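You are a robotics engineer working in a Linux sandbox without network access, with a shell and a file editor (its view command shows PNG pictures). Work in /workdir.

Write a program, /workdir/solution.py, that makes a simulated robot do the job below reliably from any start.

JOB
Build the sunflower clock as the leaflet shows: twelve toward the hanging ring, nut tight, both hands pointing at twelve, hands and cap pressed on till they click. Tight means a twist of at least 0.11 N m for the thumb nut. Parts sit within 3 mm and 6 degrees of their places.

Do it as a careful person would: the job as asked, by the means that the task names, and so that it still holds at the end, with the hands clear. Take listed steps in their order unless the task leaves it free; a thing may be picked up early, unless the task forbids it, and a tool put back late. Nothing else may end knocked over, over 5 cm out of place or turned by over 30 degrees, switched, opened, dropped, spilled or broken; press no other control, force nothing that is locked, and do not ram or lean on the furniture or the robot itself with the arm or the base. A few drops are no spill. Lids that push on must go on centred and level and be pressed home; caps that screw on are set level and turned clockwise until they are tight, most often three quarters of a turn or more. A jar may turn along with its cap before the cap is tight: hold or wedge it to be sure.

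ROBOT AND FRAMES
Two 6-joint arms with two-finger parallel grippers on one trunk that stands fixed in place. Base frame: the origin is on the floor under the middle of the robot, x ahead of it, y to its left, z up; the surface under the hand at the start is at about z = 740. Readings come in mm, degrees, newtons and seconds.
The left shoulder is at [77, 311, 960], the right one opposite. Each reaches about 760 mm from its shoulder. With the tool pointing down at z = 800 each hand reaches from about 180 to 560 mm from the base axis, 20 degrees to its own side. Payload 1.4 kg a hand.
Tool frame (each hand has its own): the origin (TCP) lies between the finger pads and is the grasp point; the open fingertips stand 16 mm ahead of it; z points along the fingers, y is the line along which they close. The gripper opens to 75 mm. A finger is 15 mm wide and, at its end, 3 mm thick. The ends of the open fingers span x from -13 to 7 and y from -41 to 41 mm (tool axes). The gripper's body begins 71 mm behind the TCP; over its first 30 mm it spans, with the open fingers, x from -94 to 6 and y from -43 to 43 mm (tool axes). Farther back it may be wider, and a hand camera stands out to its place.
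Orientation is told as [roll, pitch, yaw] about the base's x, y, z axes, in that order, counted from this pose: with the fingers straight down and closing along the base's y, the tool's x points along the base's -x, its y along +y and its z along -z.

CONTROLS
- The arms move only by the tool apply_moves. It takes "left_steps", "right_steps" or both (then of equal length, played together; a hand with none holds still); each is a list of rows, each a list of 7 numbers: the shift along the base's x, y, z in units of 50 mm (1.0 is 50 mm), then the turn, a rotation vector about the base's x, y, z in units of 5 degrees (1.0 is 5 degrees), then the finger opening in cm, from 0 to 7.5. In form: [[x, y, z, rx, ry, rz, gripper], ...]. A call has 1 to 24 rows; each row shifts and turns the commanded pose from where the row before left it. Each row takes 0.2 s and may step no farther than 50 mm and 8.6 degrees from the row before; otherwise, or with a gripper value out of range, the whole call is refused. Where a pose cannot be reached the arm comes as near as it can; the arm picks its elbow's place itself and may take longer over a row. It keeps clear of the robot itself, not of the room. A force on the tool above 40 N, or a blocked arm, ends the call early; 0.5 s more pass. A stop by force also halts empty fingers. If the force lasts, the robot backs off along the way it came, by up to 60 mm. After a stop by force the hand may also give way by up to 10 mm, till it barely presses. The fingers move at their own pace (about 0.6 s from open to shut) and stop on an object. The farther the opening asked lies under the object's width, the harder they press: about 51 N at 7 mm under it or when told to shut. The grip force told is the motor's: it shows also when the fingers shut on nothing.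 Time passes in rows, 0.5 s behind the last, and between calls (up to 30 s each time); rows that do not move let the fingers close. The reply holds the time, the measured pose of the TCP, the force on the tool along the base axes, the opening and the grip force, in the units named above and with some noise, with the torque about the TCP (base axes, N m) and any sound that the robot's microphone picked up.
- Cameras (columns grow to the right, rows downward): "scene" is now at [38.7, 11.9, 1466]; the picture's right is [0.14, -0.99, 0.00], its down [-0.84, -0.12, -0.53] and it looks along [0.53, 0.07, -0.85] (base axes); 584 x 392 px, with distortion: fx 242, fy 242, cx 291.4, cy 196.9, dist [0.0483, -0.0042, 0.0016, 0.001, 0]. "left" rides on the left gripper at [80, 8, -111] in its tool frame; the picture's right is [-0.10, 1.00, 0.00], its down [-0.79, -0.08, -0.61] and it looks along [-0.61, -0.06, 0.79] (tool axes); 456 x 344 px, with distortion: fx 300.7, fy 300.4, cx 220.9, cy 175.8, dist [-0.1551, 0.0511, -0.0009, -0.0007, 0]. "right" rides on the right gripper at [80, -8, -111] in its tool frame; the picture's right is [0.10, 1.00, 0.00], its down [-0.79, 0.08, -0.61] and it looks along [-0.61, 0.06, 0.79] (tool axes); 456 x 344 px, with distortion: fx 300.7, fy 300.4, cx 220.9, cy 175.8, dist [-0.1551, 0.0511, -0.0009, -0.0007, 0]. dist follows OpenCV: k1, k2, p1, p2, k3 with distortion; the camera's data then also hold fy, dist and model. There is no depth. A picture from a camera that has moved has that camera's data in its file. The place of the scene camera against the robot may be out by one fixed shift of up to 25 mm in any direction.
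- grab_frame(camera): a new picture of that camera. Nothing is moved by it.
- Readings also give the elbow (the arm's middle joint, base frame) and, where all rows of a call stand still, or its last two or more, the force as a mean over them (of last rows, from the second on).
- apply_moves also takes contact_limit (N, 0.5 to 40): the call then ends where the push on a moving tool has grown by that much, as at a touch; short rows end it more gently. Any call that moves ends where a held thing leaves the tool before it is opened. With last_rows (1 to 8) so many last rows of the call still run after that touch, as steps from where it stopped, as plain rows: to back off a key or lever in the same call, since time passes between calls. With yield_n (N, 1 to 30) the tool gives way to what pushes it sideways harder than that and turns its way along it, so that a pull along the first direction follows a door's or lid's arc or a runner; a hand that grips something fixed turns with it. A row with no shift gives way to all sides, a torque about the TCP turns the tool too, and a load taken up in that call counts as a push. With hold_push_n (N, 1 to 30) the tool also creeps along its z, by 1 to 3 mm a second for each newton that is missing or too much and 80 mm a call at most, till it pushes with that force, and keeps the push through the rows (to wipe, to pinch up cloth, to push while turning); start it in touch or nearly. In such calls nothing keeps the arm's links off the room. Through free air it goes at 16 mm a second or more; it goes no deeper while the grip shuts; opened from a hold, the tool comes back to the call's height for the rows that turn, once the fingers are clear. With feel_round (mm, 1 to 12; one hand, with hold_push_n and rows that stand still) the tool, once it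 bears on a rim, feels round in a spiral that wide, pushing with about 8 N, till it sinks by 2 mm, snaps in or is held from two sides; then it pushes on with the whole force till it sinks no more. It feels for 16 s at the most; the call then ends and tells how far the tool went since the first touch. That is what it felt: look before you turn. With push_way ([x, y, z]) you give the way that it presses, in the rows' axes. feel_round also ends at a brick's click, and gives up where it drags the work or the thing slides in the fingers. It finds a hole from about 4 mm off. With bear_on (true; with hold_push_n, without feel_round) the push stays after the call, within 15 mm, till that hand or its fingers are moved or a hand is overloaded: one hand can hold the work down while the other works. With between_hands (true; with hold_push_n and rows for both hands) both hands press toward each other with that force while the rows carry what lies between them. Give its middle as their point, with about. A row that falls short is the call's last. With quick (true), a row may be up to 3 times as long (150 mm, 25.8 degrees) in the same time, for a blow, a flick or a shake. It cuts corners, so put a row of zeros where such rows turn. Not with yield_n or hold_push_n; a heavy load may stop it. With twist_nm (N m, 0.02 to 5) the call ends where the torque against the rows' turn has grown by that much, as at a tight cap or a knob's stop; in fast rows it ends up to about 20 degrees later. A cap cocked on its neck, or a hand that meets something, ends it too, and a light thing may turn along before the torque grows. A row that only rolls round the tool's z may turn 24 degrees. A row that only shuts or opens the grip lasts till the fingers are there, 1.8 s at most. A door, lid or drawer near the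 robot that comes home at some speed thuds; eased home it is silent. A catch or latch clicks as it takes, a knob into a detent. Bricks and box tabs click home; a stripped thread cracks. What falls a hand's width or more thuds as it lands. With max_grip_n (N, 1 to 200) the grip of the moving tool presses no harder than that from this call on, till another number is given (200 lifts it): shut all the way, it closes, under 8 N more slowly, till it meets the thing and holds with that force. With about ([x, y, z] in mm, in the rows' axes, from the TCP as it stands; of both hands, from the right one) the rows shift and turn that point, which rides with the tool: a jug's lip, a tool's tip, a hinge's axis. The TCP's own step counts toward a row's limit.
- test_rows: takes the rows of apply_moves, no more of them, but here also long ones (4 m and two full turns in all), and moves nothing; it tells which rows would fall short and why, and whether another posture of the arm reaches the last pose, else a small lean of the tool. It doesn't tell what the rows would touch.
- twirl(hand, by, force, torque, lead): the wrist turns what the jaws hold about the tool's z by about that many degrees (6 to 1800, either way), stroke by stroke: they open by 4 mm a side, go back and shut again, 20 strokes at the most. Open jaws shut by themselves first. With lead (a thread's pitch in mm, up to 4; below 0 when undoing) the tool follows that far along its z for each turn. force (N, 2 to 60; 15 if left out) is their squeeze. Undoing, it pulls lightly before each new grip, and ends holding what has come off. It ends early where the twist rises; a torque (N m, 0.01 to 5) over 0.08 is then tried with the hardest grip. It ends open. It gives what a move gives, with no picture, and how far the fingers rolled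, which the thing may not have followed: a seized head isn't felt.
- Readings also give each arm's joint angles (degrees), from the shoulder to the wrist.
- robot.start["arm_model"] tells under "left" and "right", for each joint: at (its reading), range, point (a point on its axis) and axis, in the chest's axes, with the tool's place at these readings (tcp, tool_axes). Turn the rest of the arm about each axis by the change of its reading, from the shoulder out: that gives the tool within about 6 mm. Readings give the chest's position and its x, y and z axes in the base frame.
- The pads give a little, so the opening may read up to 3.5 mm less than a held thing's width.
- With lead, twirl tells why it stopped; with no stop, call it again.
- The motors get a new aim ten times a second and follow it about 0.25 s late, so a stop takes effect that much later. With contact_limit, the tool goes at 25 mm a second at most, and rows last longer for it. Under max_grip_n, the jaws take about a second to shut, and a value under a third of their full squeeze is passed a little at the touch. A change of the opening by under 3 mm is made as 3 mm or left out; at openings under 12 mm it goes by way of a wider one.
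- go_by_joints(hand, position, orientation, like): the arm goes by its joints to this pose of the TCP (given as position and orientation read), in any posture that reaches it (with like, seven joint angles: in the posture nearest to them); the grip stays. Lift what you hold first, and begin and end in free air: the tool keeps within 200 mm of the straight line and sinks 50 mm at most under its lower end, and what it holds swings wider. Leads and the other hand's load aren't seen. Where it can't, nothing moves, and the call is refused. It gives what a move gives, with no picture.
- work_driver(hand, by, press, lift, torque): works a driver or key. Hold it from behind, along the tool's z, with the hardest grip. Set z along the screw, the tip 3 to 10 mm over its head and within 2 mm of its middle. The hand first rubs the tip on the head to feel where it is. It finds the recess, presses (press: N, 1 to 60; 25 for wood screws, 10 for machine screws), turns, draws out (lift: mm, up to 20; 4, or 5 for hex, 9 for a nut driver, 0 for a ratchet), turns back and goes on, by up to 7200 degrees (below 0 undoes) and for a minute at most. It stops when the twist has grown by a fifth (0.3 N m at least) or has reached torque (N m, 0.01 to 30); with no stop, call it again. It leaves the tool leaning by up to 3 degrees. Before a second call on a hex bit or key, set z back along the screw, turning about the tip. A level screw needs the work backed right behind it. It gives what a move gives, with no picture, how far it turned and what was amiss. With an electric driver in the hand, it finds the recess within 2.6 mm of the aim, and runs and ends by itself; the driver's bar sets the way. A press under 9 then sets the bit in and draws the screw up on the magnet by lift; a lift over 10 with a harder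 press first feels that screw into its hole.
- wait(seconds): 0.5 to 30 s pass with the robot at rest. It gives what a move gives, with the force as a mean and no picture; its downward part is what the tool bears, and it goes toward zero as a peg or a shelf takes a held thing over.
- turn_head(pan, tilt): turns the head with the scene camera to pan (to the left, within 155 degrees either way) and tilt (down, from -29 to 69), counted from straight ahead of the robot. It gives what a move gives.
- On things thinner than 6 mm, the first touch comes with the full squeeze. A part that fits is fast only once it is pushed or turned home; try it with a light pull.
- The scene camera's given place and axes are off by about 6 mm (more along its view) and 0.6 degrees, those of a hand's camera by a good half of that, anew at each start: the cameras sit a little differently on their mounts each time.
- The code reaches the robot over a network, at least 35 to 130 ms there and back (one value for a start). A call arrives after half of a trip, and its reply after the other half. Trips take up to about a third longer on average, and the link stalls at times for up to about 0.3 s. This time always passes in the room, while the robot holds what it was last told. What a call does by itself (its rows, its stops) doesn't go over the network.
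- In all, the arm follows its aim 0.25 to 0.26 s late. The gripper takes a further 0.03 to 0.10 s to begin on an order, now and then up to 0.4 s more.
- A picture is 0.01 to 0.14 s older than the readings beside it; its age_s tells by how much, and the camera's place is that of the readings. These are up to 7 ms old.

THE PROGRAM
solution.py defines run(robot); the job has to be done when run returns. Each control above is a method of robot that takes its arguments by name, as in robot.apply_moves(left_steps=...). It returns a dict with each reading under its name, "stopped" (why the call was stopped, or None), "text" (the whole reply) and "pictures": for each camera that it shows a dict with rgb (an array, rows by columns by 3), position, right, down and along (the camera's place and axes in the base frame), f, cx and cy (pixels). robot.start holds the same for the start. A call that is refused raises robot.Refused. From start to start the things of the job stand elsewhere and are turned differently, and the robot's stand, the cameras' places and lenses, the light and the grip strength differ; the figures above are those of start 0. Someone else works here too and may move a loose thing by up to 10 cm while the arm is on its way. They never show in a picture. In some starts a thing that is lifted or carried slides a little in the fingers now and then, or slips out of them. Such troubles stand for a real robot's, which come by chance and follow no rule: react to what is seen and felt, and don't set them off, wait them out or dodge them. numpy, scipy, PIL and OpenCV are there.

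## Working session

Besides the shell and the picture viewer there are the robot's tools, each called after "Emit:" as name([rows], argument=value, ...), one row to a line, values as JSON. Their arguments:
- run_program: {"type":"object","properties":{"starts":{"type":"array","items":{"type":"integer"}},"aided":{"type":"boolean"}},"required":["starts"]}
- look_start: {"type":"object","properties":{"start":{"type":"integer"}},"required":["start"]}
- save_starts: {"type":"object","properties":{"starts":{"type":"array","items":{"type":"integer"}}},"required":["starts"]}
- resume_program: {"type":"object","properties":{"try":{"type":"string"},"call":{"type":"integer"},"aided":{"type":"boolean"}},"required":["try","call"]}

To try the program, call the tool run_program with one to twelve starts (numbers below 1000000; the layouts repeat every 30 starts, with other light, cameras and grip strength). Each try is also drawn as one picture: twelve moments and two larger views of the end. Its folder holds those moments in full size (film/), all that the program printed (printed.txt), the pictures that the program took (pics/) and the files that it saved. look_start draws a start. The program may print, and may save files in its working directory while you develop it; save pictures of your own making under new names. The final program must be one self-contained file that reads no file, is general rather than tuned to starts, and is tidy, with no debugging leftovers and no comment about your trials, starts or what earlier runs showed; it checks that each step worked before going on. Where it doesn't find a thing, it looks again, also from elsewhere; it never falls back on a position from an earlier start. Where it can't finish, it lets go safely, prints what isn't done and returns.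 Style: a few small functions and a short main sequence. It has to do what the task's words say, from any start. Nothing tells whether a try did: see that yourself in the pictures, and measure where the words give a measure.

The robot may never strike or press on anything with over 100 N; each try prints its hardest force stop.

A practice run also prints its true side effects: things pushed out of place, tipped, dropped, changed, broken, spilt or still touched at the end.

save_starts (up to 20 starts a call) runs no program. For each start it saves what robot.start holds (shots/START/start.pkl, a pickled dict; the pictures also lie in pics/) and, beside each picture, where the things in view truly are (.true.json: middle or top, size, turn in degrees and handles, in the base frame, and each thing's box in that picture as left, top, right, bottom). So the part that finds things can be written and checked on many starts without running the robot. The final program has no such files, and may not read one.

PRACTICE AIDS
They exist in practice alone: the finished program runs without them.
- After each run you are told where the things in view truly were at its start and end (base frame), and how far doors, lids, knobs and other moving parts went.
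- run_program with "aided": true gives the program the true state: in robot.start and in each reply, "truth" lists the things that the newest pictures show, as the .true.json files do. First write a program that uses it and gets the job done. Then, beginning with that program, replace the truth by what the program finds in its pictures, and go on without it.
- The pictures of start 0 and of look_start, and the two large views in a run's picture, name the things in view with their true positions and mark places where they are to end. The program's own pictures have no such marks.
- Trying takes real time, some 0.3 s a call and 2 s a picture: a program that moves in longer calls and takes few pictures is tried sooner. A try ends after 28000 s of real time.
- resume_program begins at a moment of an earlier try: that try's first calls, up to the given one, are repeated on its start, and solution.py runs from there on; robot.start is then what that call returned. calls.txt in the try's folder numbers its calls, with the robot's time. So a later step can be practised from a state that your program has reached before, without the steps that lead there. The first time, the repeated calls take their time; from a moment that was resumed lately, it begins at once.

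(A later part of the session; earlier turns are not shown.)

```bash
cd /workdir; cat src/f_steps.py
```

```text
# ---------------------------------------------------------------- handling

HOVER = 60
PECKS = [(0, 0), (0, 0), (1, 0), (-1, 0), (0, 1), (0, -1), (1.5, 1.5), (-1.5, -1.5), (1.5, -1.5), (-1.5, 1.5)]


def close_in(bench, thing, choose):
    """Hovers over a thing and looks at it closely, till the plan chosen for it stays the same."""
    step = choose()
    for _ in range(4):
        bench.use(step.arm)
        step.arm.opening = 75
        step.arm.travel(raised(step.tool, HOVER))
        bench.locate(step.arm, thing)
        last, step = step, choose()
        if step.arm is last.arm and abs(gap(last.tool, step.tool)).max() < 40:
            return step
    raise Missed(f"no grip on the {thing.part.name} was found")


def pick(bench, thing, arm, tool):
    """Grips a thing, with the fingertips down on what it lies on."""
    part, hold = thing.part, inv(thing.pose) @ tool
    arm.opening = part.width + 2 * ROOM
    arm.slide(raised(tool, 22))
    bench.sight(arm, thing)
    place = carry(thing.pose @ hold, TIP)
    arm.settle(TIP, place + (0, 0, 4))
    arm.edge(TIP, (place - carry(arm.pose, TIP)) * (0, 0, 1) - (0, 0, 0 if part is BACK else 4))
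    if (carry(arm.pose, TIP) - place)[2] > 4:
        raise Missed(f"the fingers did not get down beside the {part.name}")
    arm.set_opening(0)
    if abs(arm.width + 1 - part.width) > 4:
        raise Missed(f"the {part.name} was not caught")
    arm.held, arm.hold = thing, inv(arm.pose) @ thing.pose


def let_go(arm, rise=30):
    if arm.held:
        arm.held.pose, arm.held = arm.pose @ arm.hold, None
    arm.set_opening(min(arm.width + 2 * ROOM, 75))
    arm.slide(raised(arm.pose, rise))


def lift(bench, thing, arm, tool):
    pick(bench, thing, arm, tool)
    tips = carry(arm.pose, box((-2, 6), [0], [16]))
    guess = arm.pose @ arm.hold
    guess[2, 3] = tips[:, 2].min() - thing.part.hold[2]
    arm.hold = inv(arm.pose) @ guess
    bench.sight_hold(arm, (3, 3, 0.5, 0.5, 1, 10))
    arm.slide(raised(arm.pose, 15))


def set_down(arm, pose):
    tool = pose @ inv(arm.hold)
    arm.travel(raised(tool, 12))
    arm.slide(raised(tool, -6), 8, learn=False)
    let_go(arm)


def drag(thing, arm, tool, target):
    """Draws a thing along with the shut fingers' tips on top of it."""
    arm.opening = 0
    arm.slide(raised(tool, 12))
    arm.slide(raised(tool, -8), 8, learn=False)
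    point = carry(tool, TIP) + target[:3, 3] - thing.pose[:3, 3]
    point[2] = carry(tool, TIP)[2]
    end = frame(point, bearing(point - shoulder(arm.side)), -10) @ FLIP @ frame(-TIP)
    arm.follow(arm.line(raised(tool, -8), raised(end, -8), 12), learn=False)
    arm.slide(raised(arm.pose, 30))
    thing.pose = target


def fetch(bench, thing, goal, aside=False):
    """Takes a thing into a hand that can bring it to its goal, or else only moves it out of the way."""
    for _ in range(5):
        step = close_in(bench, thing, lambda: plan(bench, thing, goal, aside) or plan_drag(bench, thing))
        if step.kind == "drag":
            drag(thing, *step[:3])
            continue
        lift(bench, thing, step.arm, step.tool)
        if step.kind == "set":
            return step.arm, inv(goal) @ step.target
        set_down(step.arm, step.target)
        if aside:
            return None
    raise Missed(f"the {thing.part.name} can't be brought to its place")


def shift_clock(bench, goal):
    """Slides the clock back over the board by its boss."""
    step = close_in(bench, bench.clock, lambda: plan(bench, bench.clock, goal))
    pick(bench, bench.clock, step.arm, step.tool)
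    step.arm.slide(goal @ inv(step.arm.hold), 15, learn=False)
    let_go(step.arm, HOVER)
    bench.sight_clock(step.arm)


def lower(bench, arm, seat, point, entry, tolerance):
    """Lowers the held part by eye, in small steps, and tells whether it got in at a height over its seat."""
    waits = 6
    while True:
        bench.sight_clock(arm)
        goal, pose = bench.clock.pose @ seat, arm.pose @ arm.hold
        shift, turn = carry(goal, point) - carry(pose, point), wrap(heading(goal) - heading(pose))
        clear, turn = -shift[2] - entry, turn * (abs(turn) > 0.8 and len(arm.held.part.turns) > 1)
        if clear < -2.5 or arm.bears:
            return clear < -2.5
        drop = np.clip(clear * 0.6, 2, 10)
        if clear < 2.5 and waits and (norm(shift[:2]) > tolerance or turn):
            waits, drop = waits - 1, 0
        arm.edge(carry(arm.hold, point), np.r_[shift[:2], -drop], turn)


def over(bench, arm, seat, height):
    """The tool's pose with the held part at a height over its seat."""
    entry = arm.held.part.entries[-1][0]
    return arm.above(raised(bench.clock.pose @ seat, entry) @ inv(arm.hold), height - entry, arm.hold[:3, 3])


def approach(bench, arm, seat, aside=0):
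    """Brings the held part over its seat, or beside it, and looks at both."""
    arm.travel(over(bench, arm, seat, arm.held.part.entries[0][0] + 22) @ frame((0, aside, 0)))
    bench.sight_hold(arm)
    bench.locate(arm, bench.clock)
    arm.slide(over(bench, arm, seat, arm.held.part.entries[0][0] + (22 if aside else 12)))


def insert(bench, arm, seat, entries, point=ORIGIN):
    """Threads a point of the held part through some entries."""
    for entry, tolerance in entries:
        for peck in PECKS:
            if lower(bench, arm, seat @ frame((*peck, 0)), point, entry, tolerance):
                break
            arm.slide(over(bench, arm, seat, entry + 5))
        else:
            raise Missed(f"the {arm.held.part.name} did not go in")


def rest_on(bench, arm, seat):
    arm.slide(raised(arm.pose, (over(bench, arm, seat, -3) - arm.pose)[2, 3]), 6, learn=False)


def mount(bench, arm, seat):
    thing = arm.held
    let_go(arm, 45)
    bench.loose.remove(thing)
    thing.pose = seat
    bench.mounted.append(thing)
    bench.sight_clock(arm)
    view = arm.look(bench.things(but=thing))
    pose, share = fit([view], thing.part.shape, bench.clock.pose @ seat, (5, 5, 2, 3, 3, 5))
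    return gap(bench.clock.pose @ seat, pose), share


# ---------------------------------------------------------------- the steps

def free_slot(bench, petal, clock):
    """The free slot that suits the hand nearest to a petal, and how far it is turned from facing that hand."""
    side = bench.nearest_arm(petal).side
    facing = bearing(shoulder(side) - clock[:3, 3])
    slots = [(slot, wrap(heading(clock @ slot) - facing)) for slot in SLOTS
             if all(thing.pose is not slot for thing in bench.mounted)]
    return min(slots, key=lambda one: SIDES[side] * one[1] if abs(one[1]) < 85 else 100 + abs(one[1]))


def centre_clock(bench):
    """Brings the clock back to where both hands reach it."""
    goal = frame(bench.work_spot, heading(bench.clock.pose))
    way = np.linspace(bench.clock.pose[:2, 3], goal[:2, 3], 6)
    for thing in bench.loose:
        distances = norm(carry(thing.pose, thing.part.shape.points)[:, None, :2] - way, axis=2).min(0)
        if distances[-1] < 150 or distances.min() < 100:
            place = goal @ free_slot(bench, thing, goal)[0] if thing.part is PETAL else raised(goal, 10)
            fetch(bench, thing, place, aside=True)
    if apart(bench.clock.pose, goal) > 20:
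        shift_clock(bench, goal)


def set_petal(bench):
    petal = min((thing for thing in bench.loose if thing.part is PETAL),
                key=lambda thing: (bench.nearest_arm(thing).side == "left", apart(thing.pose, bench.clock.pose)))
    slot, turn = free_slot(bench, petal, bench.clock.pose)
    if abs(turn) > 85:
        shift_clock(bench, frame(bench.work_spot, heading(bench.clock.pose) - np.clip(turn, -110, 110)))
        slot, turn = free_slot(bench, petal, bench.clock.pose)
    arm, _ = fetch(bench, petal, bench.clock.pose @ slot)
    approach(bench, arm, slot)
    insert(bench, arm, slot, PETAL.entries, np.array([-37.0, 0, 0]))
    rest_on(bench, arm, slot)
    mount(bench, arm, slot)


def set_face(bench):
    arm, _ = fetch(bench, bench.find(FACE), bench.clock.pose @ FACE_SEAT)
    approach(bench, arm, FACE_SEAT, 130 * SIDES[arm.side])
    for height in (62, 45, 25):  # the face hides the clock till it is well down
        arm.settle(arm.hold[:3, 3], carry(bench.clock.pose @ FACE_SEAT, (0, 0, height)), 1.5)
    insert(bench, arm, FACE_SEAT, FACE.entries[1:])
    rest_on(bench, arm, FACE_SEAT)
    mount(bench, arm, FACE_SEAT)


def run(robot):
    bench = Bench(robot)
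    bench.calibrate()
    centre_clock(bench)
    for _ in range(8):
        set_petal(bench)
```

```bash
cd /workdir/dev; ls; cat build.py shim.py traces.py say.sh; cat e7.py e9.py e10.py
```

```text
an1.py
build.py
cal1.py
cal2.py
cal3.py
cal4.py
cal5.py
clockcal.pkl
crop.py
dq.py
drift.py
e1.py
e10.py
e2.py
e3.py
e4.py
e5.py
e6.py
e7.py
e8.py
e9.py
em.py
facecal.pkl
fit0.py
fits.py
kin.py
kin0.py
lib.py
mock.py
mont.py
say.sh
shim.py
st.py
starterr.pkl
t1.py
t2.py
traces.py
truecam.py
ts.py
ts2.py
tsurvey.py
util.py
"""build.py lib|dev|final|<name> [try call]   (resume from the last mark at that call)"""
import sys,glob,pickle,base64,zlib
mode=sys.argv[1]
src=''.join(open(f).read() for f in sorted(glob.glob('/workdir/src/*.py')))
shim=open('/workdir/dev/shim.py').read()
open('/workdir/dev/lib.py','w').write(src+shim)
if mode=='lib': sys.exit()
if mode!='final':
    src+='\n'+shim
    if mode!='dev': src+='\n'+open(f'/workdir/dev/{mode}.py').read()
    src+='\n'+open('/workdir/dev/traces.py').read()
    if len(sys.argv)>2:
        d=glob.glob(f'/workdir/runs/{sys.argv[2]}*')[0]
        marks=[m for m in pickle.load(open(d+'/log.pkl','rb'))['marks'] if m[0]==int(sys.argv[3])]
        print('resume',d,[m[1] for m in marks])
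        src+=f"\nRESUME = zlib.decompress(base64.b64decode({base64.b64encode(zlib.compress(marks[-1][2]))!r}))\n"
open('/workdir/solution.py','w').write(src)
compile(src,'solution.py','exec')


# ---------------------------------------------------------------- development shim
import pickle, time, os, traceback, base64, zlib
np.set_printoptions(precision=1, suppress=True, linewidth=200)
LOG, FITS, MARKS = [], [], []
NOW = {"t": 0.0, "n": 0, "pic": 0, "truth": [], "bench": None, "loud": True}
ALL_PARTS = {p.name: p for p in (BACK, PETAL, FACE, NUT, HOUR, MINUTE, CAP)}
RESUME = None
TRUE_NAMES = {"petal": "wooden petal", "face": "seed face", "cap": "end cap"}


def shape_name(shape):
    for k, v in globals().items():
        if v is shape:
            return k
    for w in range(-3, 80):
        if fingers(w) is shape:
            return f"fingers({w})"


class Spy:
    def __init__(self, robot):
        self.real, self.start, self.Refused = robot, robot.start, robot.Refused

    def __getattr__(self, name):
        if name.startswith("__") or name == "real":

        def call(**kw):
            r = getattr(self.real, name)(**kw)
            NOW["n"] += 1
            NOW["t"] = r.get("t", NOW["t"])
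            NOW["reply"] = r
            if r.get("pictures"):
                NOW["pic"] = NOW["n"]
                NOW["truth"] = r.get("truth", [])
            b = NOW["bench"]
            LOG.append((NOW["n"], name, kw, {k: v for k, v in r.items() if k != "pictures"},
                        b and [(a.aim.copy(), a.errors.copy()) for a in b.arms]))
            extra = [l for l in r["text"].split("\n") if l and not l.startswith(("left_", "right_", "chest", "head", "t:")) and "joints allow" not in l and "stops so far" not in l]
            if extra and name != "grab_frame":
                say("   >>", name, " | ".join(extra)[:300])
            return r
        return call


def say(*a):
    line = " ".join(str(x) for x in [f"[{NOW['n']} {NOW['t']:.0f}s]", *[round(float(x), 2) if isinstance(x, (float, np.floating)) else x for x in a]])
    with open("say.txt", "a") as f:
        f.write(line + "\n")


def pp(P):
    return np.r_[P[:3, 3], heading(P)]


def true_near(thing, pose):
    t = [t for t in NOW["truth"] if t["name"] == TRUE_NAMES.get(thing.part.name, thing.part.name)]
    if not t:
        return ""
    t = min(t, key=lambda t: norm(np.array(t["centre"]) - pose[:3, 3]))
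    return f"true {t['centre']} {t['yaw']} tilt {t['tilt']}"


def state(b):
    things = [b.clock, *b.loose, *b.mounted]
    idx = lambda t: None if t is None else [i for i, u in enumerate(things) if u is t][0]
    return pickle.dumps(dict(
        bench={k: v for k, v in vars(b).items() if k not in ("robot", "arms", "clock", "loose", "mounted")},
        things=[{**vars(t), "part": t.part.name} for t in things], nloose=len(b.loose),
        arms=[{**{k: v for k, v in vars(a).items() if k not in ("robot", "picture")}, "held": idx(a.held)} for a in b.arms], n=NOW["n"], t=NOW["t"]))


def restore(blob, robot):
    d = pickle.loads(blob)
    b = Bench.__new__(Bench)
    vars(b).update(d["bench"], robot=robot)
    things = []
    for t in d["things"]:
        th = Thing(ALL_PARTS[t["part"]], t["pose"])
        vars(th).update({k: v for k, v in t.items() if k != "part"})
        things.append(th)
    b.clock, b.loose, b.mounted = things[0], things[1:1 + d["nloose"]], things[1 + d["nloose"]:]
    for t in b.mounted:
        t.pose = next((s for s in SLOTS if np.allclose(s, t.pose)), t.pose)
    b.arms = []
    for a in d["arms"]:
        arm = Arm.__new__(Arm)
        vars(arm).update(a, robot=robot, picture=None, held=None if a["held"] is None else things[a["held"]])
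        b.arms.append(arm)
    NOW["n"], NOW["t"], NOW["bench"] = d["n"], d["t"], b
    return b


def dump():
    pickle.dump(dict(log=LOG, fits=FITS, marks=MARKS), open("log.pkl", "wb"))


def brief(x):
    if isinstance(x, Thing):
        return f"{x.part.name}{pp(x.pose)}"
    if isinstance(x, Arm):
        return x.side[0].upper()
    if isinstance(x, Part):
        return x.name
    if isinstance(x, Plan):
        return f"{x.kind} {x.arm.side[0].upper()} tool{pp(x.tool @ FLIP)} lean {tilt(x.tool @ FLIP):.0f} to{pp(x.target)}"
    if isinstance(x, np.ndarray):
        return str(pp(x) if x.shape == (4, 4) else x)
    if isinstance(x, (tuple, list)):
        return "(" + " ".join(brief(y) for y in x) + ")"
    if isinstance(x, (float, np.floating)):
        return f"{x:.2f}"
    if isinstance(x, Bench) or callable(x):
        return ""
    return str(x)


def trace(owner, name, after=None, before=True, mark=True):
    ns = globals() if owner is None else None
    f = ns.get(name) if ns else getattr(owner, name, None)
    if f is None:
        return

    @functools.wraps(f)
    def g(*a, **k):
        if mark and NOW["bench"] and NOW["bench"].clock.pose is not None:
            MARKS.append((NOW["n"], name, state(NOW["bench"])))
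        if before:
            say(name, *[brief(x) for x in a])
        pre = NOW["bench"] and dict(clock=NOW["bench"].clock.pose, holds=[x.hold for x in NOW["bench"].arms])
        try:
            r = f(*a, **k)
        except Missed as e:
            if not getattr(e, "told", 0):
                say("  MISSED in", name, e)
                e.told = 1
            raise
        if after:
            after(r, pre, *a, **k)
        return r
    if ns:
        ns[name] = g
    else:
        setattr(owner, name, g)


_fit = fit


def fit(views, shape, guess, slack, reaches=(12, 8, 5, 3, 2, 2), axes=np.eye(4)):
    pose, share = _fit(views, shape, guess, slack, reaches, axes)
    FITS.append(dict(n=NOW["pic"], views=[(getattr(v, "number", None), v.pose.copy(), [(shape_name(s), p.copy()) for s, p in v.things]) for v in views],
                     shape=shape_name(shape), guess=guess.copy(), slack=slack, reaches=reaches, axes=axes, pose=pose, share=share))
    NOW["share"] = share
    return pose, share


_fit_round = fit_round


def fit_round(*a, **k):
    r = _fit_round(*a, **k)
    NOW["share"] = r[1]
    FITS.append({**next(f for f in FITS[::-1] if f["pose"] is r[0]), "chosen": 1})
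    return r


_view = View.__init__


def _view_init(self, *a, **k):
    _view(self, *a, **k)
    self.number = NOW["pic"]


View.__init__ = _view_init
_bench = Bench.__init__


def _bench_init(self, robot):
    _bench(self, robot)
    NOW["bench"] = self


Bench.__init__ = _bench_init

ret = lambda r, pre, *a, **k: say("  ->", brief(r))
for _n in "attempt centre_clock set_petal set_face screw_nut press_on shift_clock fetch set_down drag approach insert lift put_away".split():
    trace(None, _n)
trace(None, "close_in", ret, before=False, mark=False)
trace(None, "mount", ret)
trace(None, "pick", lambda r, pre, b, th, arm, tool: say("  picked at", carry(inv(th.pose) @ arm.pose, TIP), "w", arm.width, "F", arm.force), before=False, mark=False)
trace(Bench, "sight_clock", lambda r, pre, b, arm, *a, **k: NOW.get("quiet") or say("  clock", pp(b.clock.pose), "d", gap(pre["clock"], b.clock.pose), "tilt", tilt(b.clock.pose), "share", NOW["share"], true_near(b.clock, b.clock.pose)), before=False, mark=False)
trace(Bench, "learn_errors", lambda r, pre, b, arm, *a, **k: say("  errors", arm.errors, "clock", pp(b.clock.pose), "tilt", tilt(b.clock.pose)), before=False, mark=False)
trace(Bench, "sight", lambda r, pre, b, arm, th: say("  sight", brief(th), NOW["share"]), before=False, mark=False)
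_lower = lower
def lower(*a, **k):
    NOW["quiet"] = 1
    try:
        r = _lower(*a, **k)
        say("  lower ->", r)
        return r
    finally:
        NOW["quiet"] = 0
trace(Bench, "sight_hold", lambda r, pre, b, arm, *a, **k: say("  hold", np.r_[arm.hold[:3, 3]], "d", gap(pre["holds"][b.arms.index(arm)], arm.hold), "share", NOW["share"], "at", pp(arm.pose @ arm.hold), "tilt", tilt(arm.pose @ arm.hold), true_near(arm.held, arm.pose @ arm.hold)), before=False, mark=False)
trace(Bench, "locate", lambda r, pre, b, arm, th: say("  located", brief(th), "tilt", tilt(th.pose), true_near(th, th.pose)), before=False, mark=False)
trace(Bench, "survey", lambda r, pre, b: say("survey", b.scene_shift, "tray", pp(b.tray), "clock", pp(b.clock.pose), *[brief(t) for t in b.loose]), before=False, mark=False)
trace(Arm, "find_fingers", lambda r, pre, arm: say("  mount", gap(arm.told_mount, arm.mount), NOW["share"]), before=False, mark=False)
trace(Arm, "edge", lambda r, pre, arm, point, shift, turn=0: say("     edge", np.array2string(shift, precision=2), turn * 1.0, "z", carry(arm.pose, point)[2] - STAR, "sh", NOW["share"], "lag", arm.aim - arm.joints, "F", arm.force), before=False, mark=False)
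_run = run


def run(robot):
    robot = Spy(robot)
    t0 = time.time()
    try:
        if "main" in globals():
            main(restore(RESUME, robot) if RESUME else Bench(robot))
        else:
            if RESUME:
                Bench.__init__ = lambda self, robot: (vars(self).update(vars(restore(RESUME, robot))), NOW.update(bench=self))[0]
                Bench.calibrate = lambda self: None
            _run(robot)
    except Exception:
        say(traceback.format_exc())
        print(traceback.format_exc()[-700:])
    finally:
        if NOW["bench"] and NOW["bench"].clock.pose is not None:
            MARKS.append((NOW["n"], "end", state(NOW["bench"])))
        dump()
        print("calls", NOW["n"], "sim", NOW["t"], "real", round(time.time() - t0), "cpu", round(time.process_time()))
#!/bin/bash
# say.sh try [from-call] [width]
awk -v n=${2:-0} '{k=substr($1,2)+0} /^\[/ && k>=n' /workdir/runs/$1*/say.txt | cut -c1-${3:-200}
def tr(name):
    t = [t for t in NOW["truth"] if t["name"] == name]
    return t and (t[0]["centre"], t[0]["yaw"], t[0]["tilt"])

def report(bench, arm):
    arm.picture = None
    bench.sight_clock(arm)
    r = NOW["reply"]
    say("   NUT", tr("thumb nut"), "clock", tr("clock back"), "face", tr("seed face"), "tip", carry(inv(bench.clock.pose) @ arm.pose, TIP), "lag", arm.aim - arm.joints, "q", arm.joints)

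def tool_at(bench, arm, yaw, z):
    c = carry(bench.clock.pose, (0, 0, z))
    return frame(c, bearing(c - shoulder(arm.side)) + yaw) @ grip(NUT, 0, -5)

def sweep(bench, arm, a, b, z, z2):
    n = int(abs(b - a) / 8) + 1
    arm.follow([arm.joints_at(tool_at(bench, arm, y, h)) for y, h in zip(np.linspace(a, b, n + 1)[1:], np.linspace(z, z2, n + 1)[1:])], learn=False)
    say("   swept", a, b, "F", arm.force, "T", NOW["reply"][arm.side + "_ft_torque"], "lag", arm.aim - arm.joints, "w", arm.width)

def main(bench):
    NOW["quiet"] = 1
    arm = bench.arms[0]
    z = 31
    for k in range(6):
        arm.set_opening(40)
        sweep(bench, arm, -100, 100, z + 2, z + 2)
        report(bench, arm)
        MARKS.append((NOW["n"], "x", state(bench)))
        arm.set_opening(23)
        say("grip", NOW["reply"]["left_finger_force"])
        for a in range(100, -100, -50):
            sweep(bench, arm, a, a - 50, z - 1, z - 1)
            report(bench, arm)
def tr(name):
    t = [t for t in NOW["truth"] if t["name"] == name]
    return t and (t[0]["centre"], t[0]["yaw"], t[0]["tilt"])

def report(bench, arm, name):
    arm.picture = None
    NOW["quiet"] = 1
    bench.sight_clock(arm)
    NOW["quiet"] = 0
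    say("   T", tr(name), "face", tr("seed face"), "est", arm.held and gap(bench.clock.pose, arm.pose @ arm.hold), "lag", arm.aim - arm.joints, "F", arm.force)

def main(bench):
    arm = bench.arms[0]
    arm.set_opening(45)
    arm.slide(raised(arm.pose, 50))
    bench.mounted.append(Thing(NUT, NUT_SEAT))
    arm, turn = fetch(bench, bench.find(HOUR), bench.clock.pose @ HOUR_SEAT)
    approach(bench, arm, HOUR_SEAT)
    report(bench, arm, "hour hand")
    insert(bench, arm, HOUR_SEAT, HOUR.entries[:1])
    report(bench, arm, "hour hand")
    MARKS.append((NOW["n"], "x", state(bench)))
    lower(bench, arm, HOUR_SEAT, ORIGIN, *HOUR.entries[1])
    report(bench, arm, "hour hand")
    MARKS.append((NOW["n"], "x", state(bench)))
    for f in (5, 10, 15, 20, 25, 30):
        arm.push(f)
        say("push", f, arm.clicked)
        report(bench, arm, "hour hand")
        if arm.clicked:
            break
def tr(name):
    t = [t for t in NOW["truth"] if t["name"] == name]
    return t and (t[0]["centre"], t[0]["yaw"], t[0]["tilt"])

def report(bench, arm, name):
    arm.picture = None
    NOW["quiet"] = 1
    bench.sight_clock(arm)
    NOW["quiet"] = 0
    say("   T", tr(name), "face", tr("seed face"), "est", arm.held and gap(bench.clock.pose, arm.pose @ arm.hold), "lag", arm.aim - arm.joints, "F", arm.force)

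def main(bench):
    arm = bench.arms[1]
    if arm.held and arm.held.part is HOUR:
        report(bench, arm, "hour hand")
        c = frame(bench.clock.pose[:3, 3])
        start = arm.pose
        for a in (-15, -30, -45):
            arm.slide(c @ frame(yaw=a) @ inv(c) @ start, learn=False)
            report(bench, arm, "hour hand")
        say(mount(bench, arm, HOUR_SEAT))
    for part, seat, name in ((MINUTE, MINUTE_SEAT, "minute hand"), (CAP, CAP_SEAT, "end cap")):
        if bench.is_on(part):
            continue
        arm, turn = fetch(bench, bench.find(part), bench.clock.pose @ seat)
        seat = seat @ turn
        approach(bench, arm, seat)
        report(bench, arm, name)
        MARKS.append((NOW["n"], "x", state(bench)))
        lower(bench, arm, seat, ORIGIN, *part.entries[0])
        report(bench, arm, name)
        MARKS.append((NOW["n"], "x", state(bench)))
        for f in (3, 6, 9, 12, 15, 18, 21, 24):
            arm.push(f)
            say("push", f, arm.clicked)
            report(bench, arm, name)
            if arm.clicked:
                break
        arm.push(0)
        mount(bench, arm, seat)
```

```bash
cd /workdir/dev; cat e6.py; cat st.py fits.py; cat mock.py | head -120
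```

```text
def tr(name):
    t = [t for t in NOW["truth"] if t["name"] == name]
    return t and (t[0]["centre"], t[0]["yaw"], t[0]["tilt"])

def report(bench, arm):
    arm.picture = None
    bench.sight_clock(arm)
    r = NOW["reply"]
    say("   NUT", tr("thumb nut"), "clock", tr("clock back"), "face", tr("seed face"), "tip", carry(inv(bench.clock.pose) @ arm.pose, TIP), "lag", arm.aim - arm.joints, "q", arm.joints)

def tool_at(bench, arm, yaw, z):
    c = carry(bench.clock.pose, (0, 0, z))
    return frame(c, bearing(c - shoulder(arm.side)) + yaw) @ grip(NUT, 0, -5)

def sweep(bench, arm, a, b, z, z2):
    n = int(abs(b - a) / 8) + 1
    arm.follow([arm.joints_at(tool_at(bench, arm, y, h)) for y, h in zip(np.linspace(a, b, n + 1)[1:], np.linspace(z, z2, n + 1)[1:])], learn=False)
    say("   swept", a, b, "F", arm.force, "T", NOW["reply"][arm.side + "_ft_torque"], "lag", arm.aim - arm.joints, "w", arm.width)

def main(bench):
    NOW["quiet"] = 1
    arm = next(a for a in bench.arms if a.held)
    nut = arm.held
    report(bench, arm)
    now = wrap(heading(arm.pose @ FLIP) - bearing(bench.clock.pose[:3, 3] - shoulder(arm.side)))
    say("now", now)
    z = 35
    sweep(bench, arm, now, -100, z - 2, z - 2)
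    report(bench, arm)
    arm.held = None
    bench.loose.remove(nut)
    for k in range(6):
        arm.set_opening(40)
        report(bench, arm)
        sweep(bench, arm, -100, 100, z + 2, z + 2)
        report(bench, arm)
        MARKS.append((NOW["n"], "x", state(bench)))
        arm.settle(TIP, carry(bench.clock.pose, (0, 0, z)))
        arm.set_opening(23)
        report(bench, arm)
        sweep(bench, arm, 100, 0, z - 2, z - 2)
        report(bench, arm)
        sweep(bench, arm, 0, -100, z - 2, z - 3)
        report(bench, arm)
        z = max(z - 1.5, 29)
import sys;sys.path.insert(0,'/workdir/dev')
from fits import *
def bench_at(t,n=None,name=None):
    M=load(t)['marks']
    m=[m for m in M if (n is None or m[0]==n) and (name is None or m[1]==name)][-1]
    return restore(m[2],None)
"""fits.py try [n ...|a-b] [shape=NAME] [s=2] [cols=3] [crop=0] : overlay of the last fit(s) in each picture"""
import sys,glob;sys.path.insert(0,'/workdir/dev')
from util import *
import lib
from lib import *
def run_dir(t): return glob.glob(f'/workdir/runs/{t}*')[0]
def load(t): return pickle.load(open(run_dir(t)+'/log.pkl','rb'))
_g={}
def pic_file(t,number):
    d=run_dir(t);L=_g.setdefault(t,None) or load(t);_g[t]=L
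    ns=[l[0] for l in L['log'] if l[1]=='grab_frame']
    fs=sorted(glob.glob(f'{d}/pics/*.png'),key=lambda f:int(f.split('/')[-1].split('_')[0]))[-len(ns):]
    return fs[ns.index(number)]
def view_of(t,number,pose,things):
    d=run_dir(t);L=_g.setdefault(t,None) or load(t);_g[t]=L
    f=pic_file(t,number);cam=f[:-4].split('_')[-1];p=loadpic(f)
    if cam=='scene' or not L['marks']: g=white_balance(p)
    else: g=[a for a in pickle.loads(L['marks'][-1][2])['arms'] if a['side']==cam][0]['gains']
    return View(p,g,pose,[(eval(s),P) for s,P in things])
if __name__=='__main__':
    t=sys.argv[1];opt=dict(s='2',cols='3',crop='0',shape='',all='');ns=[]
    for a in sys.argv[2:]:
        if '=' in a: k,v=a.split('=');opt[k]=v
        elif '-' in a: ns+=range(int(a.split('-')[0]),int(a.split('-')[1])+1)
        else: ns.append(int(a))
    F=[f for f in load(t)['fits'] if (not ns or f['n'] in ns) and opt['shape'] in f['shape']]
    if not opt['all']:
        best={}
        for f in F:
            k=f['n'],f['shape']
            if k not in best or f['share']>best[k]['share'] or 'chosen' in f: best[k]=f
        F=list(best.values())
    ims=[]
    for f in F:
        v=view_of(t,*f['views'][0]);im=draw(v,eval(f['shape']),f['pose'],float(opt['s']),crop=int(opt['crop']))
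        if v.rgb.shape[0]==344: im=im[::-1,::-1].copy()
        cv2.putText(im,f"{f['n']} {f['shape']} {f['share']:.2f}",(4,16),0,.55,(255,0,255),2);ims.append(im)
    sheet(ims,int(opt['cols']));print(len(ims))
import sys;sys.path.insert(0,'/workdir/dev')
from ts import *
PARTS={'wooden petal':PETAL,'seed face':FACE,'thumb nut':NUT,'end cap':CAP,'hour hand':HOUR,'minute hand':MINUTE}
def bench_of(s):
    class R: start=pickle.load(open(f'/workdir/shots/{s}/start.pkl','rb'))
    b=Bench(R);T=truth(s);seen=[]
    c=[t for t in T if t['name']=='clock back'][0];b.clock.pose=frame((*c['centre'][:2],STAR),c['yaw']+90)@frame((-12,0,0))
    tr=[t for t in T if 'board' in t['name']];b.tray=frame((*tr[0]['centre'][:2],BOARD)) if tr else level(b.clock.pose,BOARD)
    for t in T:
        if t['name'] in PARTS:
            p=PARTS[t['name']];yaw=t['yaw']+(90 if p in(FACE,HOUR,MINUTE) else 0);h=p.shape.points[:,2].max()
            P=frame(t['centre'],yaw)@frame(({HOUR.name:-15.5,MINUTE.name:-25.5}.get(p.name,0),0,-h/2))
            if t.get('tilt',0)>3:
                r=b.relief();best=None
                for a in range(0,360,15):
                    Q=frame(t['centre'])@frame(yaw=a)@frame(pitch=t['tilt'])@frame(yaw=yaw-a)@frame((0,0,-h/2));m=carry(Q,p.shape.marks[:,:3]);pen=(Relief([(TRAY,b.tray)]).under(m)-m[:,2]).max()
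                    if best is None or pen<best[0]: best=pen,Q
                if p is PETAL: P=best[1]
            b.loose.append(Thing(p,P))
    return b
if __name__=='__main__':
  for s in map(int,sys.argv[1:] or range(30)):
    b=bench_of(s);o=[];t0=time.time()
    def do(th,goal,aside=False):
        txt=th.part.name[:3]
        for _ in range(4):
            p=plan(b,th,goal,aside)
            if p is None:
                try: p=plan_drag(b,th)
                except Missed: txt+=f' FAIL{th.pose[:2,3]}';break
                txt+=f' D{apart(th.pose,p.target):.0f}'
            txt+=f" {p.arm.side[0]}{tilt(p.tool@FLIP):.0f}";th.pose=p.target
            if p.kind=='set' or aside and p.kind=='move': break
        else: txt+=' FAIL'
        o.append(txt)
    def slot_for(th,clock):
        side=min(SIDES,key=lambda s:norm(shoulder(s)-th.pose[:3,3]));az=bearing(clock[:3,3]-shoulder(side))
        free=[S for S in SLOTS if not any(m.pose is S for m in b.mounted)]
        off=[wrap(heading(clock@S)+180-az) for S in free]
        k=min(range(len(free)),key=lambda k:SIDES[side]*off[k] if abs(off[k])<85 else 100+abs(off[k]))
        return free[k],off[k]
    W=frame(b.work_spot,heading(b.clock.pose))
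    for th in list(b.loose):
        pts=carry(th.pose,th.part.shape.points)[:,:2]
        if norm(pts-W[:2,3],axis=1).min()<150 or min(norm(pts-w,axis=1).min() for w in np.linspace(b.clock.pose[:2,3],W[:2,3],6))<100:
            do(th,W@slot_for(th,W)[0] if th.part is PETAL else raised(W,10),True);o[-1]='*'+o[-1]
    do(b.clock,W)
    for th in sorted([t for t in b.loose if t.part is PETAL],key=lambda t:norm(t.pose[:3,3]-shoulder('left')) if t.pose[1,3]>10 else 0):
        S,off=slot_for(th,b.clock.pose)
        if abs(off)>85: do(b.clock,b.clock.pose@frame(yaw=-np.clip(off,-110,110)));S,off=slot_for(th,b.clock.pose)
        do(th,b.clock.pose@S);b.loose.remove(th);th.pose=S;b.mounted.append(th)
    for p,z in((FACE,10),(NUT,28),(HOUR,38.7),(MINUTE,50),(CAP,59)):
        for th in [t for t in b.loose if t.part is p]:
            do(th,raised(b.clock.pose,z+(3 if p is CAP else 0)));b.loose.remove(th);th.pose=frame((0,0,z));b.mounted.append(th)
    print(s,round(time.time()-t0),'|'.join(o).replace('pet ','p '),round(heading(b.clock.pose)))
```

View /workdir/start0/pics/000_scene.png

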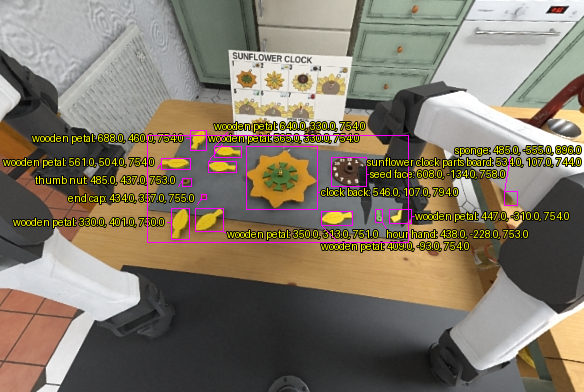

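```bash
cd /workdir/dev; cat e5.py; ./say.sh 022 200 230 | head -90
```

```text
def main(bench):
    arm = next(a for a in bench.arms if a.held)
    seat = NUT_SEAT @ frame(yaw=-45)
    approach(bench, arm, seat)
    insert(bench, arm, seat, NUT.entries)
    for k in range(4):
        bench.sight_clock(arm)
        bench.sight_hold(arm)
        say("rel", gap(bench.clock.pose @ seat, arm.pose @ arm.hold))
        MARKS.append((NOW["n"], "x", state(bench)))
        arm.edge(arm.hold[:3, 3], np.array([0, 0, -3.0]))
[214 264s] approach  L [  0.   0.  28. -45.]
[216 268s]   hold [ 2.7  0.1 17.6] d [ 0.4  0.  -0.7 -0.   3.   0.1] share 0.18 at [452.9  23.3 858.8 -41.7] tilt 2.87 true [449.0, 23.0, 864.0] -147.0 tilt 1
[216 268s]   clock [457.7  27.4 772.4   3.9] d [ 1.6  0.9 -2.6  0.1  0.4 -0.1] tilt 0.18 share 0.89 true [467.0, 26.0, 794.0] -87.0 tilt 0
[216 268s]   errors [ 0.2 -0.2  0.4  1.4  0.7 -2.5  0.6  0.7  0.2] clock [457.9  27.5 772.6   3.9] tilt 0.13
[216 268s]   located clock back[457.9  27.5 772.6   3.9] tilt 0.13 true [467.0, 26.0, 794.0] -87.0 tilt 0
[217 271s] insert  L [  0.   0.  28. -45.] ((38 1.20) (10.70 0.60))
[218 271s]   hold [ 2.3 -0.1 17.8] d [ 0.5 -0.2 -0.1 -0.  -1.1 -0. ] share 0.16 at [458.9  27.1 844.4 -41.1] tilt 0.77 true [454.0, 28.0, 848.0] -147.0 tilt 6
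[219 272s]      edge [-0.41 -1.43 -2.  ] -0.0 z 67.16 sh 0.9 lag [ 0.1  1.  -0.6 -0.4 -0.7 -0.8] F [-4.   3.1  0.1]
[221 274s]      edge [ 0.72  0.57 -2.  ] 0.0 z 67.25 sh 0.89 lag [-0.   1.2  0.1 -0.3  0.7 -0.8] F [ 0.2 -0.3  1.2]
[223 275s]      edge [-0.17  1.44  0.  ] 0.0 z 65.6 sh 0.91 lag [ 0.1  1.2 -0.3  1.1  0.8 -0.8] F [-0.2  0.3  1.9]
[225 276s]      edge [ 0.32  0.44 -2.  ] 0.0 z 65.11 sh 0.89 lag [ 0.   1.4  0.2 -0.4  0.6 -0.8] F [-0.2  0.3  1.9]
[227 277s]      edge [-0.29  0.01 -2.  ] 0.0 z 64.89 sh 0.9 lag [-0.   1.6  0.  -0.4 -0.6 -0.7] F [-0.5  0.7  1.5]
[229 278s]      edge [-0.61 -0.19 -2.  ] 0.0 z 62.02 sh 0.92 lag [-0.   1.6  0.1 -0.4 -0.7 -0.6] F [-0.9  0.4  1.2]
[230 278s]   lower -> True
[230 278s]   hold [ 1.9  0.3 18.3] d [ 0.5  0.4 -0.5 -0.  -1.6  0. ] share 0.12 at [457.1  24.5 834.7 -41.7] tilt 2.13 true [454.0, 27.0, 840.0] -147.0 tilt 6
[231 280s]      edge [ -0.5   -0.55 -10.  ] 0.0 z 47.36 sh 0.9 lag [-0.   1.1 -0.1 -0.3 -0.7 -0.5] F [-3.4  2.9 -0.2]
[233 281s]      edge [ 0.81 -0.58 -5.11] 0.0 z 45.66 sh 0.92 lag [-0.   1.5 -0.  -0.6 -0.7 -0.5] F [-3.3  2.7  0.7]
[235 282s]      edge [ 0.27 -0.29 -4.11] 0.0 z 43.02 sh 0.91 lag [-0.1  1.6  0.1 -0.2 -0.7 -0.4] F [0.5 0.8 2.1]
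[237 283s]      edge [-2.22  1.32 -2.52] 0.0 z 36.51 sh 0.9 lag [-0.1  1.2  0.   1.2 -0.7 -0.5] F [-4.1  3.   1.7]
[239 284s]      edge [-0.91  0.56  0.  ] 0.0 z 36.51 sh 0.93 lag [-0.   1.2  0.1  1.4 -0.7 -0.5] F [-2.6  0.4  1.1]
[241 286s]      edge [-0.93  0.58  0.  ] 0.0 z 36.5 sh 0.92 lag [-0.   1.2  0.1  1.6 -0.7 -0.4] F [-1.2  0.   2.4]
[243 287s]      edge [-0.95  0.56  0.  ] 0.0 z 36.41 sh 0.93 lag [ 0.1  1.1  0.1  1.8 -0.7 -0.5] F [-3.   2.3  1.8]
[245 288s]      edge [-0.96  0.57  0.  ] 0.0 z 36.41 sh 0.92 lag [-0.   1.2  0.1  2.  -0.7 -0.4] F [-2.6  2.7  1.3]
[247 289s]      edge [-0.92  0.56  0.  ] 0.0 z 36.61 sh 0.92 lag [ 0.   1.1  0.1  2.2 -0.8 -0.4] F [ 0.5 -0.8  2.7]
[249 290s]      edge [-0.93  0.56  0.  ] 0.0 z 36.71 sh 0.92 lag [-0.   1.2  0.1  2.5 -0.8 -0.4] F [ 3.8 -2.8  3. ]
[251 291s]      edge [-0.9   0.57 -2.  ] 0.0 z 36.32 sh 0.92 lag [-0.   1.4  0.1  2.6 -0.8 -0.4] F [-2.1  2.   2.3]
[253 292s]      edge [-0.93  0.58 -2.  ] 0.0 z 36.21 sh 0.93 lag [ 0.   1.6  0.   2.7 -0.8 -0.4] F [-1.5  0.4  2.9]
[255 294s]      edge [-0.94  0.54 -2.  ] 0.0 z 36.12 sh 0.93 lag [ 0.1  1.9  0.   2.7 -0.8 -0.4] F [-2.9  2.7  3.7]
[257 295s]      edge [-0.96  0.56 -2.  ] 0.0 z 36.02 sh 0.9 lag [-0.1  2.1  0.   2.8 -0.8 -0.4] F [-2.5  2.5  4.1]
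[259 296s]      edge [-0.94  0.56 -2.  ] 0.0 z 36.01 sh 0.93 lag [-0.1  2.3  0.2  2.9 -0.8 -0.4] F [ 1.9 -0.7  5.5]
[260 296s]   lower -> False
[262 297s]   hold [ 1.   0.  18.2] d [ 0.9 -0.3  0.3  0.   3.7 -0.1] share 0.13 at [456.4  23.9 810.1 -41.3] tilt 3.64 true [454.0, 26.0, 816.0] -146.0 tilt 8
[263 299s]      edge [-1.4   1.36  0.  ] 0.0 z 36.53 sh 0.9 lag [-0.1  1.9  0.1  3.   1.1  0.6] F [-1.7  0.2  3. ]
[265 300s]      edge [-1.4   1.34  0.  ] -0.0 z 36.34 sh 0.9 lag [0.1 1.9 0.2 3.3 1.2 0.5] F [-1.6  0.9  2.5]
[267 301s]      edge [-1.38  1.34  0.  ] -0.0 z 36.44 sh 0.89 lag [0.  1.9 0.2 3.8 1.2 0.5] F [ 2.8 -1.3  4.5]
[269 302s]      edge [-1.32  1.32  0.  ] -0.0 z 36.25 sh 0.91 lag [0.  1.9 0.1 4.  1.3 0.5] F [-3.8  1.9  2.4]
[271 303s]      edge [-1.36  1.4   0.  ] -0.0 z 36.35 sh 0.9 lag [-0.   1.9  0.2  4.4  1.4  0.5] F [-0.5  1.   2.8]
[273 304s]      edge [-1.4   1.33  0.  ] -0.0 z 36.26 sh 0.91 lag [-0.   1.9  0.1  4.8  1.5  0.6] F [-5.8  3.8  0.1]
[275 306s]      edge [-1.39  1.38 -2.  ] -0.0 z 36.36 sh 0.9 lag [-0.   2.1  0.2  5.   1.5  0.6] F [ 1.5 -1.1  3.3]
[277 307s]      edge [-1.4   1.33 -2.  ] -0.0 z 36.07 sh 0.89 lag [0.  2.3 0.1 5.3 1.6 0.6] F [-4.7  2.1  2.9]
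[278 307s]   lower -> False
[280 308s]   hold [ 1.4 -0.1 18.6] d [-0.3 -0.1 -0.5 -0.1  4.   0.1] share 0.78 at [456.1  25.5 816.5 -41.2] tilt 3.7 true [452.0, 27.0, 821.0] -147.0 tilt 4
[281 309s]      edge [ 1.34 -0.3  -2.  ] 0.0 z 41.22 sh 0.91 lag [ 0.1  0.9  0.  -0.5  0.5 -0.7] F [-0.6  1.1  0.9]
[283 310s]      edge [ 1.25 -0.19  0.  ] 0.0 z 41.12 sh 0.9 lag [-0.   0.9  0.1 -0.7  0.8 -0.7] F [-2.6  1.3  0.4]
[285 311s]      edge [ 1.28 -0.17  0.  ] 0.0 z 40.92 sh 0.89 lag [-0.1  0.8  0.1 -1.   1.  -0.7] F [-4.4  3.8 -0.4]
[287 313s]      edge [ 1.28 -0.25  0.  ] 0.0 z 41.19 sh 0.94 lag [-0.   0.9  0.1 -0.7  1.1 -0.6] F [-2.9  2.5  1. ]
[289 314s]      edge [-0.99  1.15  0.  ] 0.0 z 40.95 sh 0.9 lag [ 0.   0.9  0.1  0.8  0.9 -0.6] F [-1.8  1.9  1. ]
[291 315s]      edge [ 0.34 -1.28  0.  ] 0.0 z 40.92 sh 0.92 lag [ 0.   0.8  0.  -0.5 -0.5 -0.5] F [-2.   1.2  0.9]
[293 316s]      edge [ 0.61 -1.02  0.  ] 0.0 z 41.11 sh 0.91 lag [ 0.   0.9  0.1 -0.5 -0.8 -0.5] F [0.3 0.2 0.7]
[295 317s]      edge [-0.18 -0.61 -2.  ] 0.0 z 40.88 sh 0.94 lag [ 0.   1.1  0.1 -0.1 -1.  -0.6] F [ 0.1 -0.4  1.6]
[297 318s]      edge [-2.05  0.82 -2.  ] 0.0 z 40.28 sh 0.93 lag [-0.1  1.3  0.1  1.2 -0.8 -0.5] F [-1.9  1.8  0.8]
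[299 320s]      edge [-0.82  0.93 -2.  ] 0.0 z 38.03 sh 0.92 lag [ 0.   1.3  0.1  1.   0.6 -0.5] F [-2.9  1.9  0.9]
[301 321s]      edge [ 1.31 -0.16 -2.  ] 0.0 z 37.74 sh 0.91 lag [-0.   1.5  0.1 -0.6  0.8 -0.5] F [-1.3  0.9  3.2]
[303 322s]      edge [ 1.32 -0.21 -2.  ] 0.0 z 37.64 sh 0.91 lag [-0.1  1.7  0.1 -1.   0.9 -0.5] F [-3.1  3.2  4.1]
[305 323s]      edge [ 1.27 -0.16 -2.  ] 0.0 z 37.44 sh 0.92 lag [ 0.   2.   0.  -1.3  1.1 -0.5] F [-7.2  5.6  3. ]
[307 324s]      edge [ 1.15 -0.1  -2.  ] 0.0 z 34.74 sh 0.91 lag [ 0.1  1.8  0.1 -1.1  1.  -0.5] F [-5.6  4.4  4.1]
[308 324s]   lower -> True
[308 324s]   clock [456.3  25.  772.8   3.8] d [ 0. -0. -0.  0.  0.  0.] tilt 0.08 share 0.92 true [467.0, 27.0, 794.0] -87.0 tilt 0
[308 324s]   hold [ 1.1 -0.1 18.5] d [ 0.2 -0.   0.1 -0.  -1.4  0. ] share 0.58 at [457.6  23.7 808.1 -41.5] tilt 2.29 true [455.0, 26.0, 814.0] -147.0 tilt 0
[308 324s] rel [ 1.9 -0.2  7.3  0.3  2.3 -0.3]
[309 326s]      edge [ 0.  0. -3.] 0.0 z 34.76 sh 0.58 lag [ 0.   2.1  0.2 -1.3  1.  -0.5] F [-2.4  1.2  6.1]
[310 326s]   clock [456.3  24.8 772.6   3.8] d [ 0.  -0.2 -0.1 -0.   0.  -0. ] tilt 0.11 share 0.9 true [467.0, 27.0, 794.0] -87.0 tilt 0
[310 326s]   hold [ 1.2 -0.  18.6] d [-0.   0.1 -0.   0.  -1.3 -0. ] share 0.33 at [457.6  23.6 808.  -41.6] tilt 1.0 true [455.0, 26.0, 814.0] -147.0 tilt 0
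[310 326s] rel [ 1.9 -0.2  7.3  0.3  1.  -0.3]
[311 328s]      edge [ 0.  0. -3.] 0.0 z 34.53 sh 0.33 lag [-0.   2.5  0.2 -1.5  1.  -0.5] F [-2.8  1.   7. ]
[312 328s]   clock [456.3  24.7 772.5   3.8] d [-0.  -0.1 -0.2  0.  -0.   0. ] tilt 0.09 share 0.92 true [467.0, 27.0, 794.0] -87.0 tilt 0
[312 328s]   hold [ 0.9 -0.1 18.9] d [ 0.4 -0.  -0.2  0.  -0.4 -0. ] share 0.78 at [457.9  23.2 807.5 -41.6] tilt 0.68 true [455.0, 26.0, 814.0] -147.0 tilt 0
[312 328s] rel [ 2.2 -0.1  7.1  0.4  0.6 -0.4]
[313 329s]      edge [ 0.  0. -3.] 0.0 z 33.9 sh 0.78 lag [-0.1  2.8  0.1 -1.7  1.  -0.5] F [-6.4  3.8  6.6]
[314 329s]   clock [456.2  25.1 772.2   3.7] d [-0.   0.4 -0.2 -0.   0.1 -0. ] tilt 0.14 share 0.91 true [467.0, 27.0, 794.0] -87.0 tilt 0
[314 329s]   hold [ 0.8 -0.1 19.1] d [ 0.1  0.  -0.2  0.  -0.2 -0. ] share 0.71 at [458.   23.5 807.1 -41.6] tilt 0.5 true [455.0, 26.0, 814.0] -147.0 tilt 0
[314 329s] rel [ 2.3 -0.1  6.9  0.4  0.4 -0.4]
[315 330s]      edge [ 0.  0. -3.] 0.0 z 33.5 sh 0.71 lag [-0.1  3.2  0.2 -1.9  1.  -0.5] F [-4.2  3.6  7.8]
```

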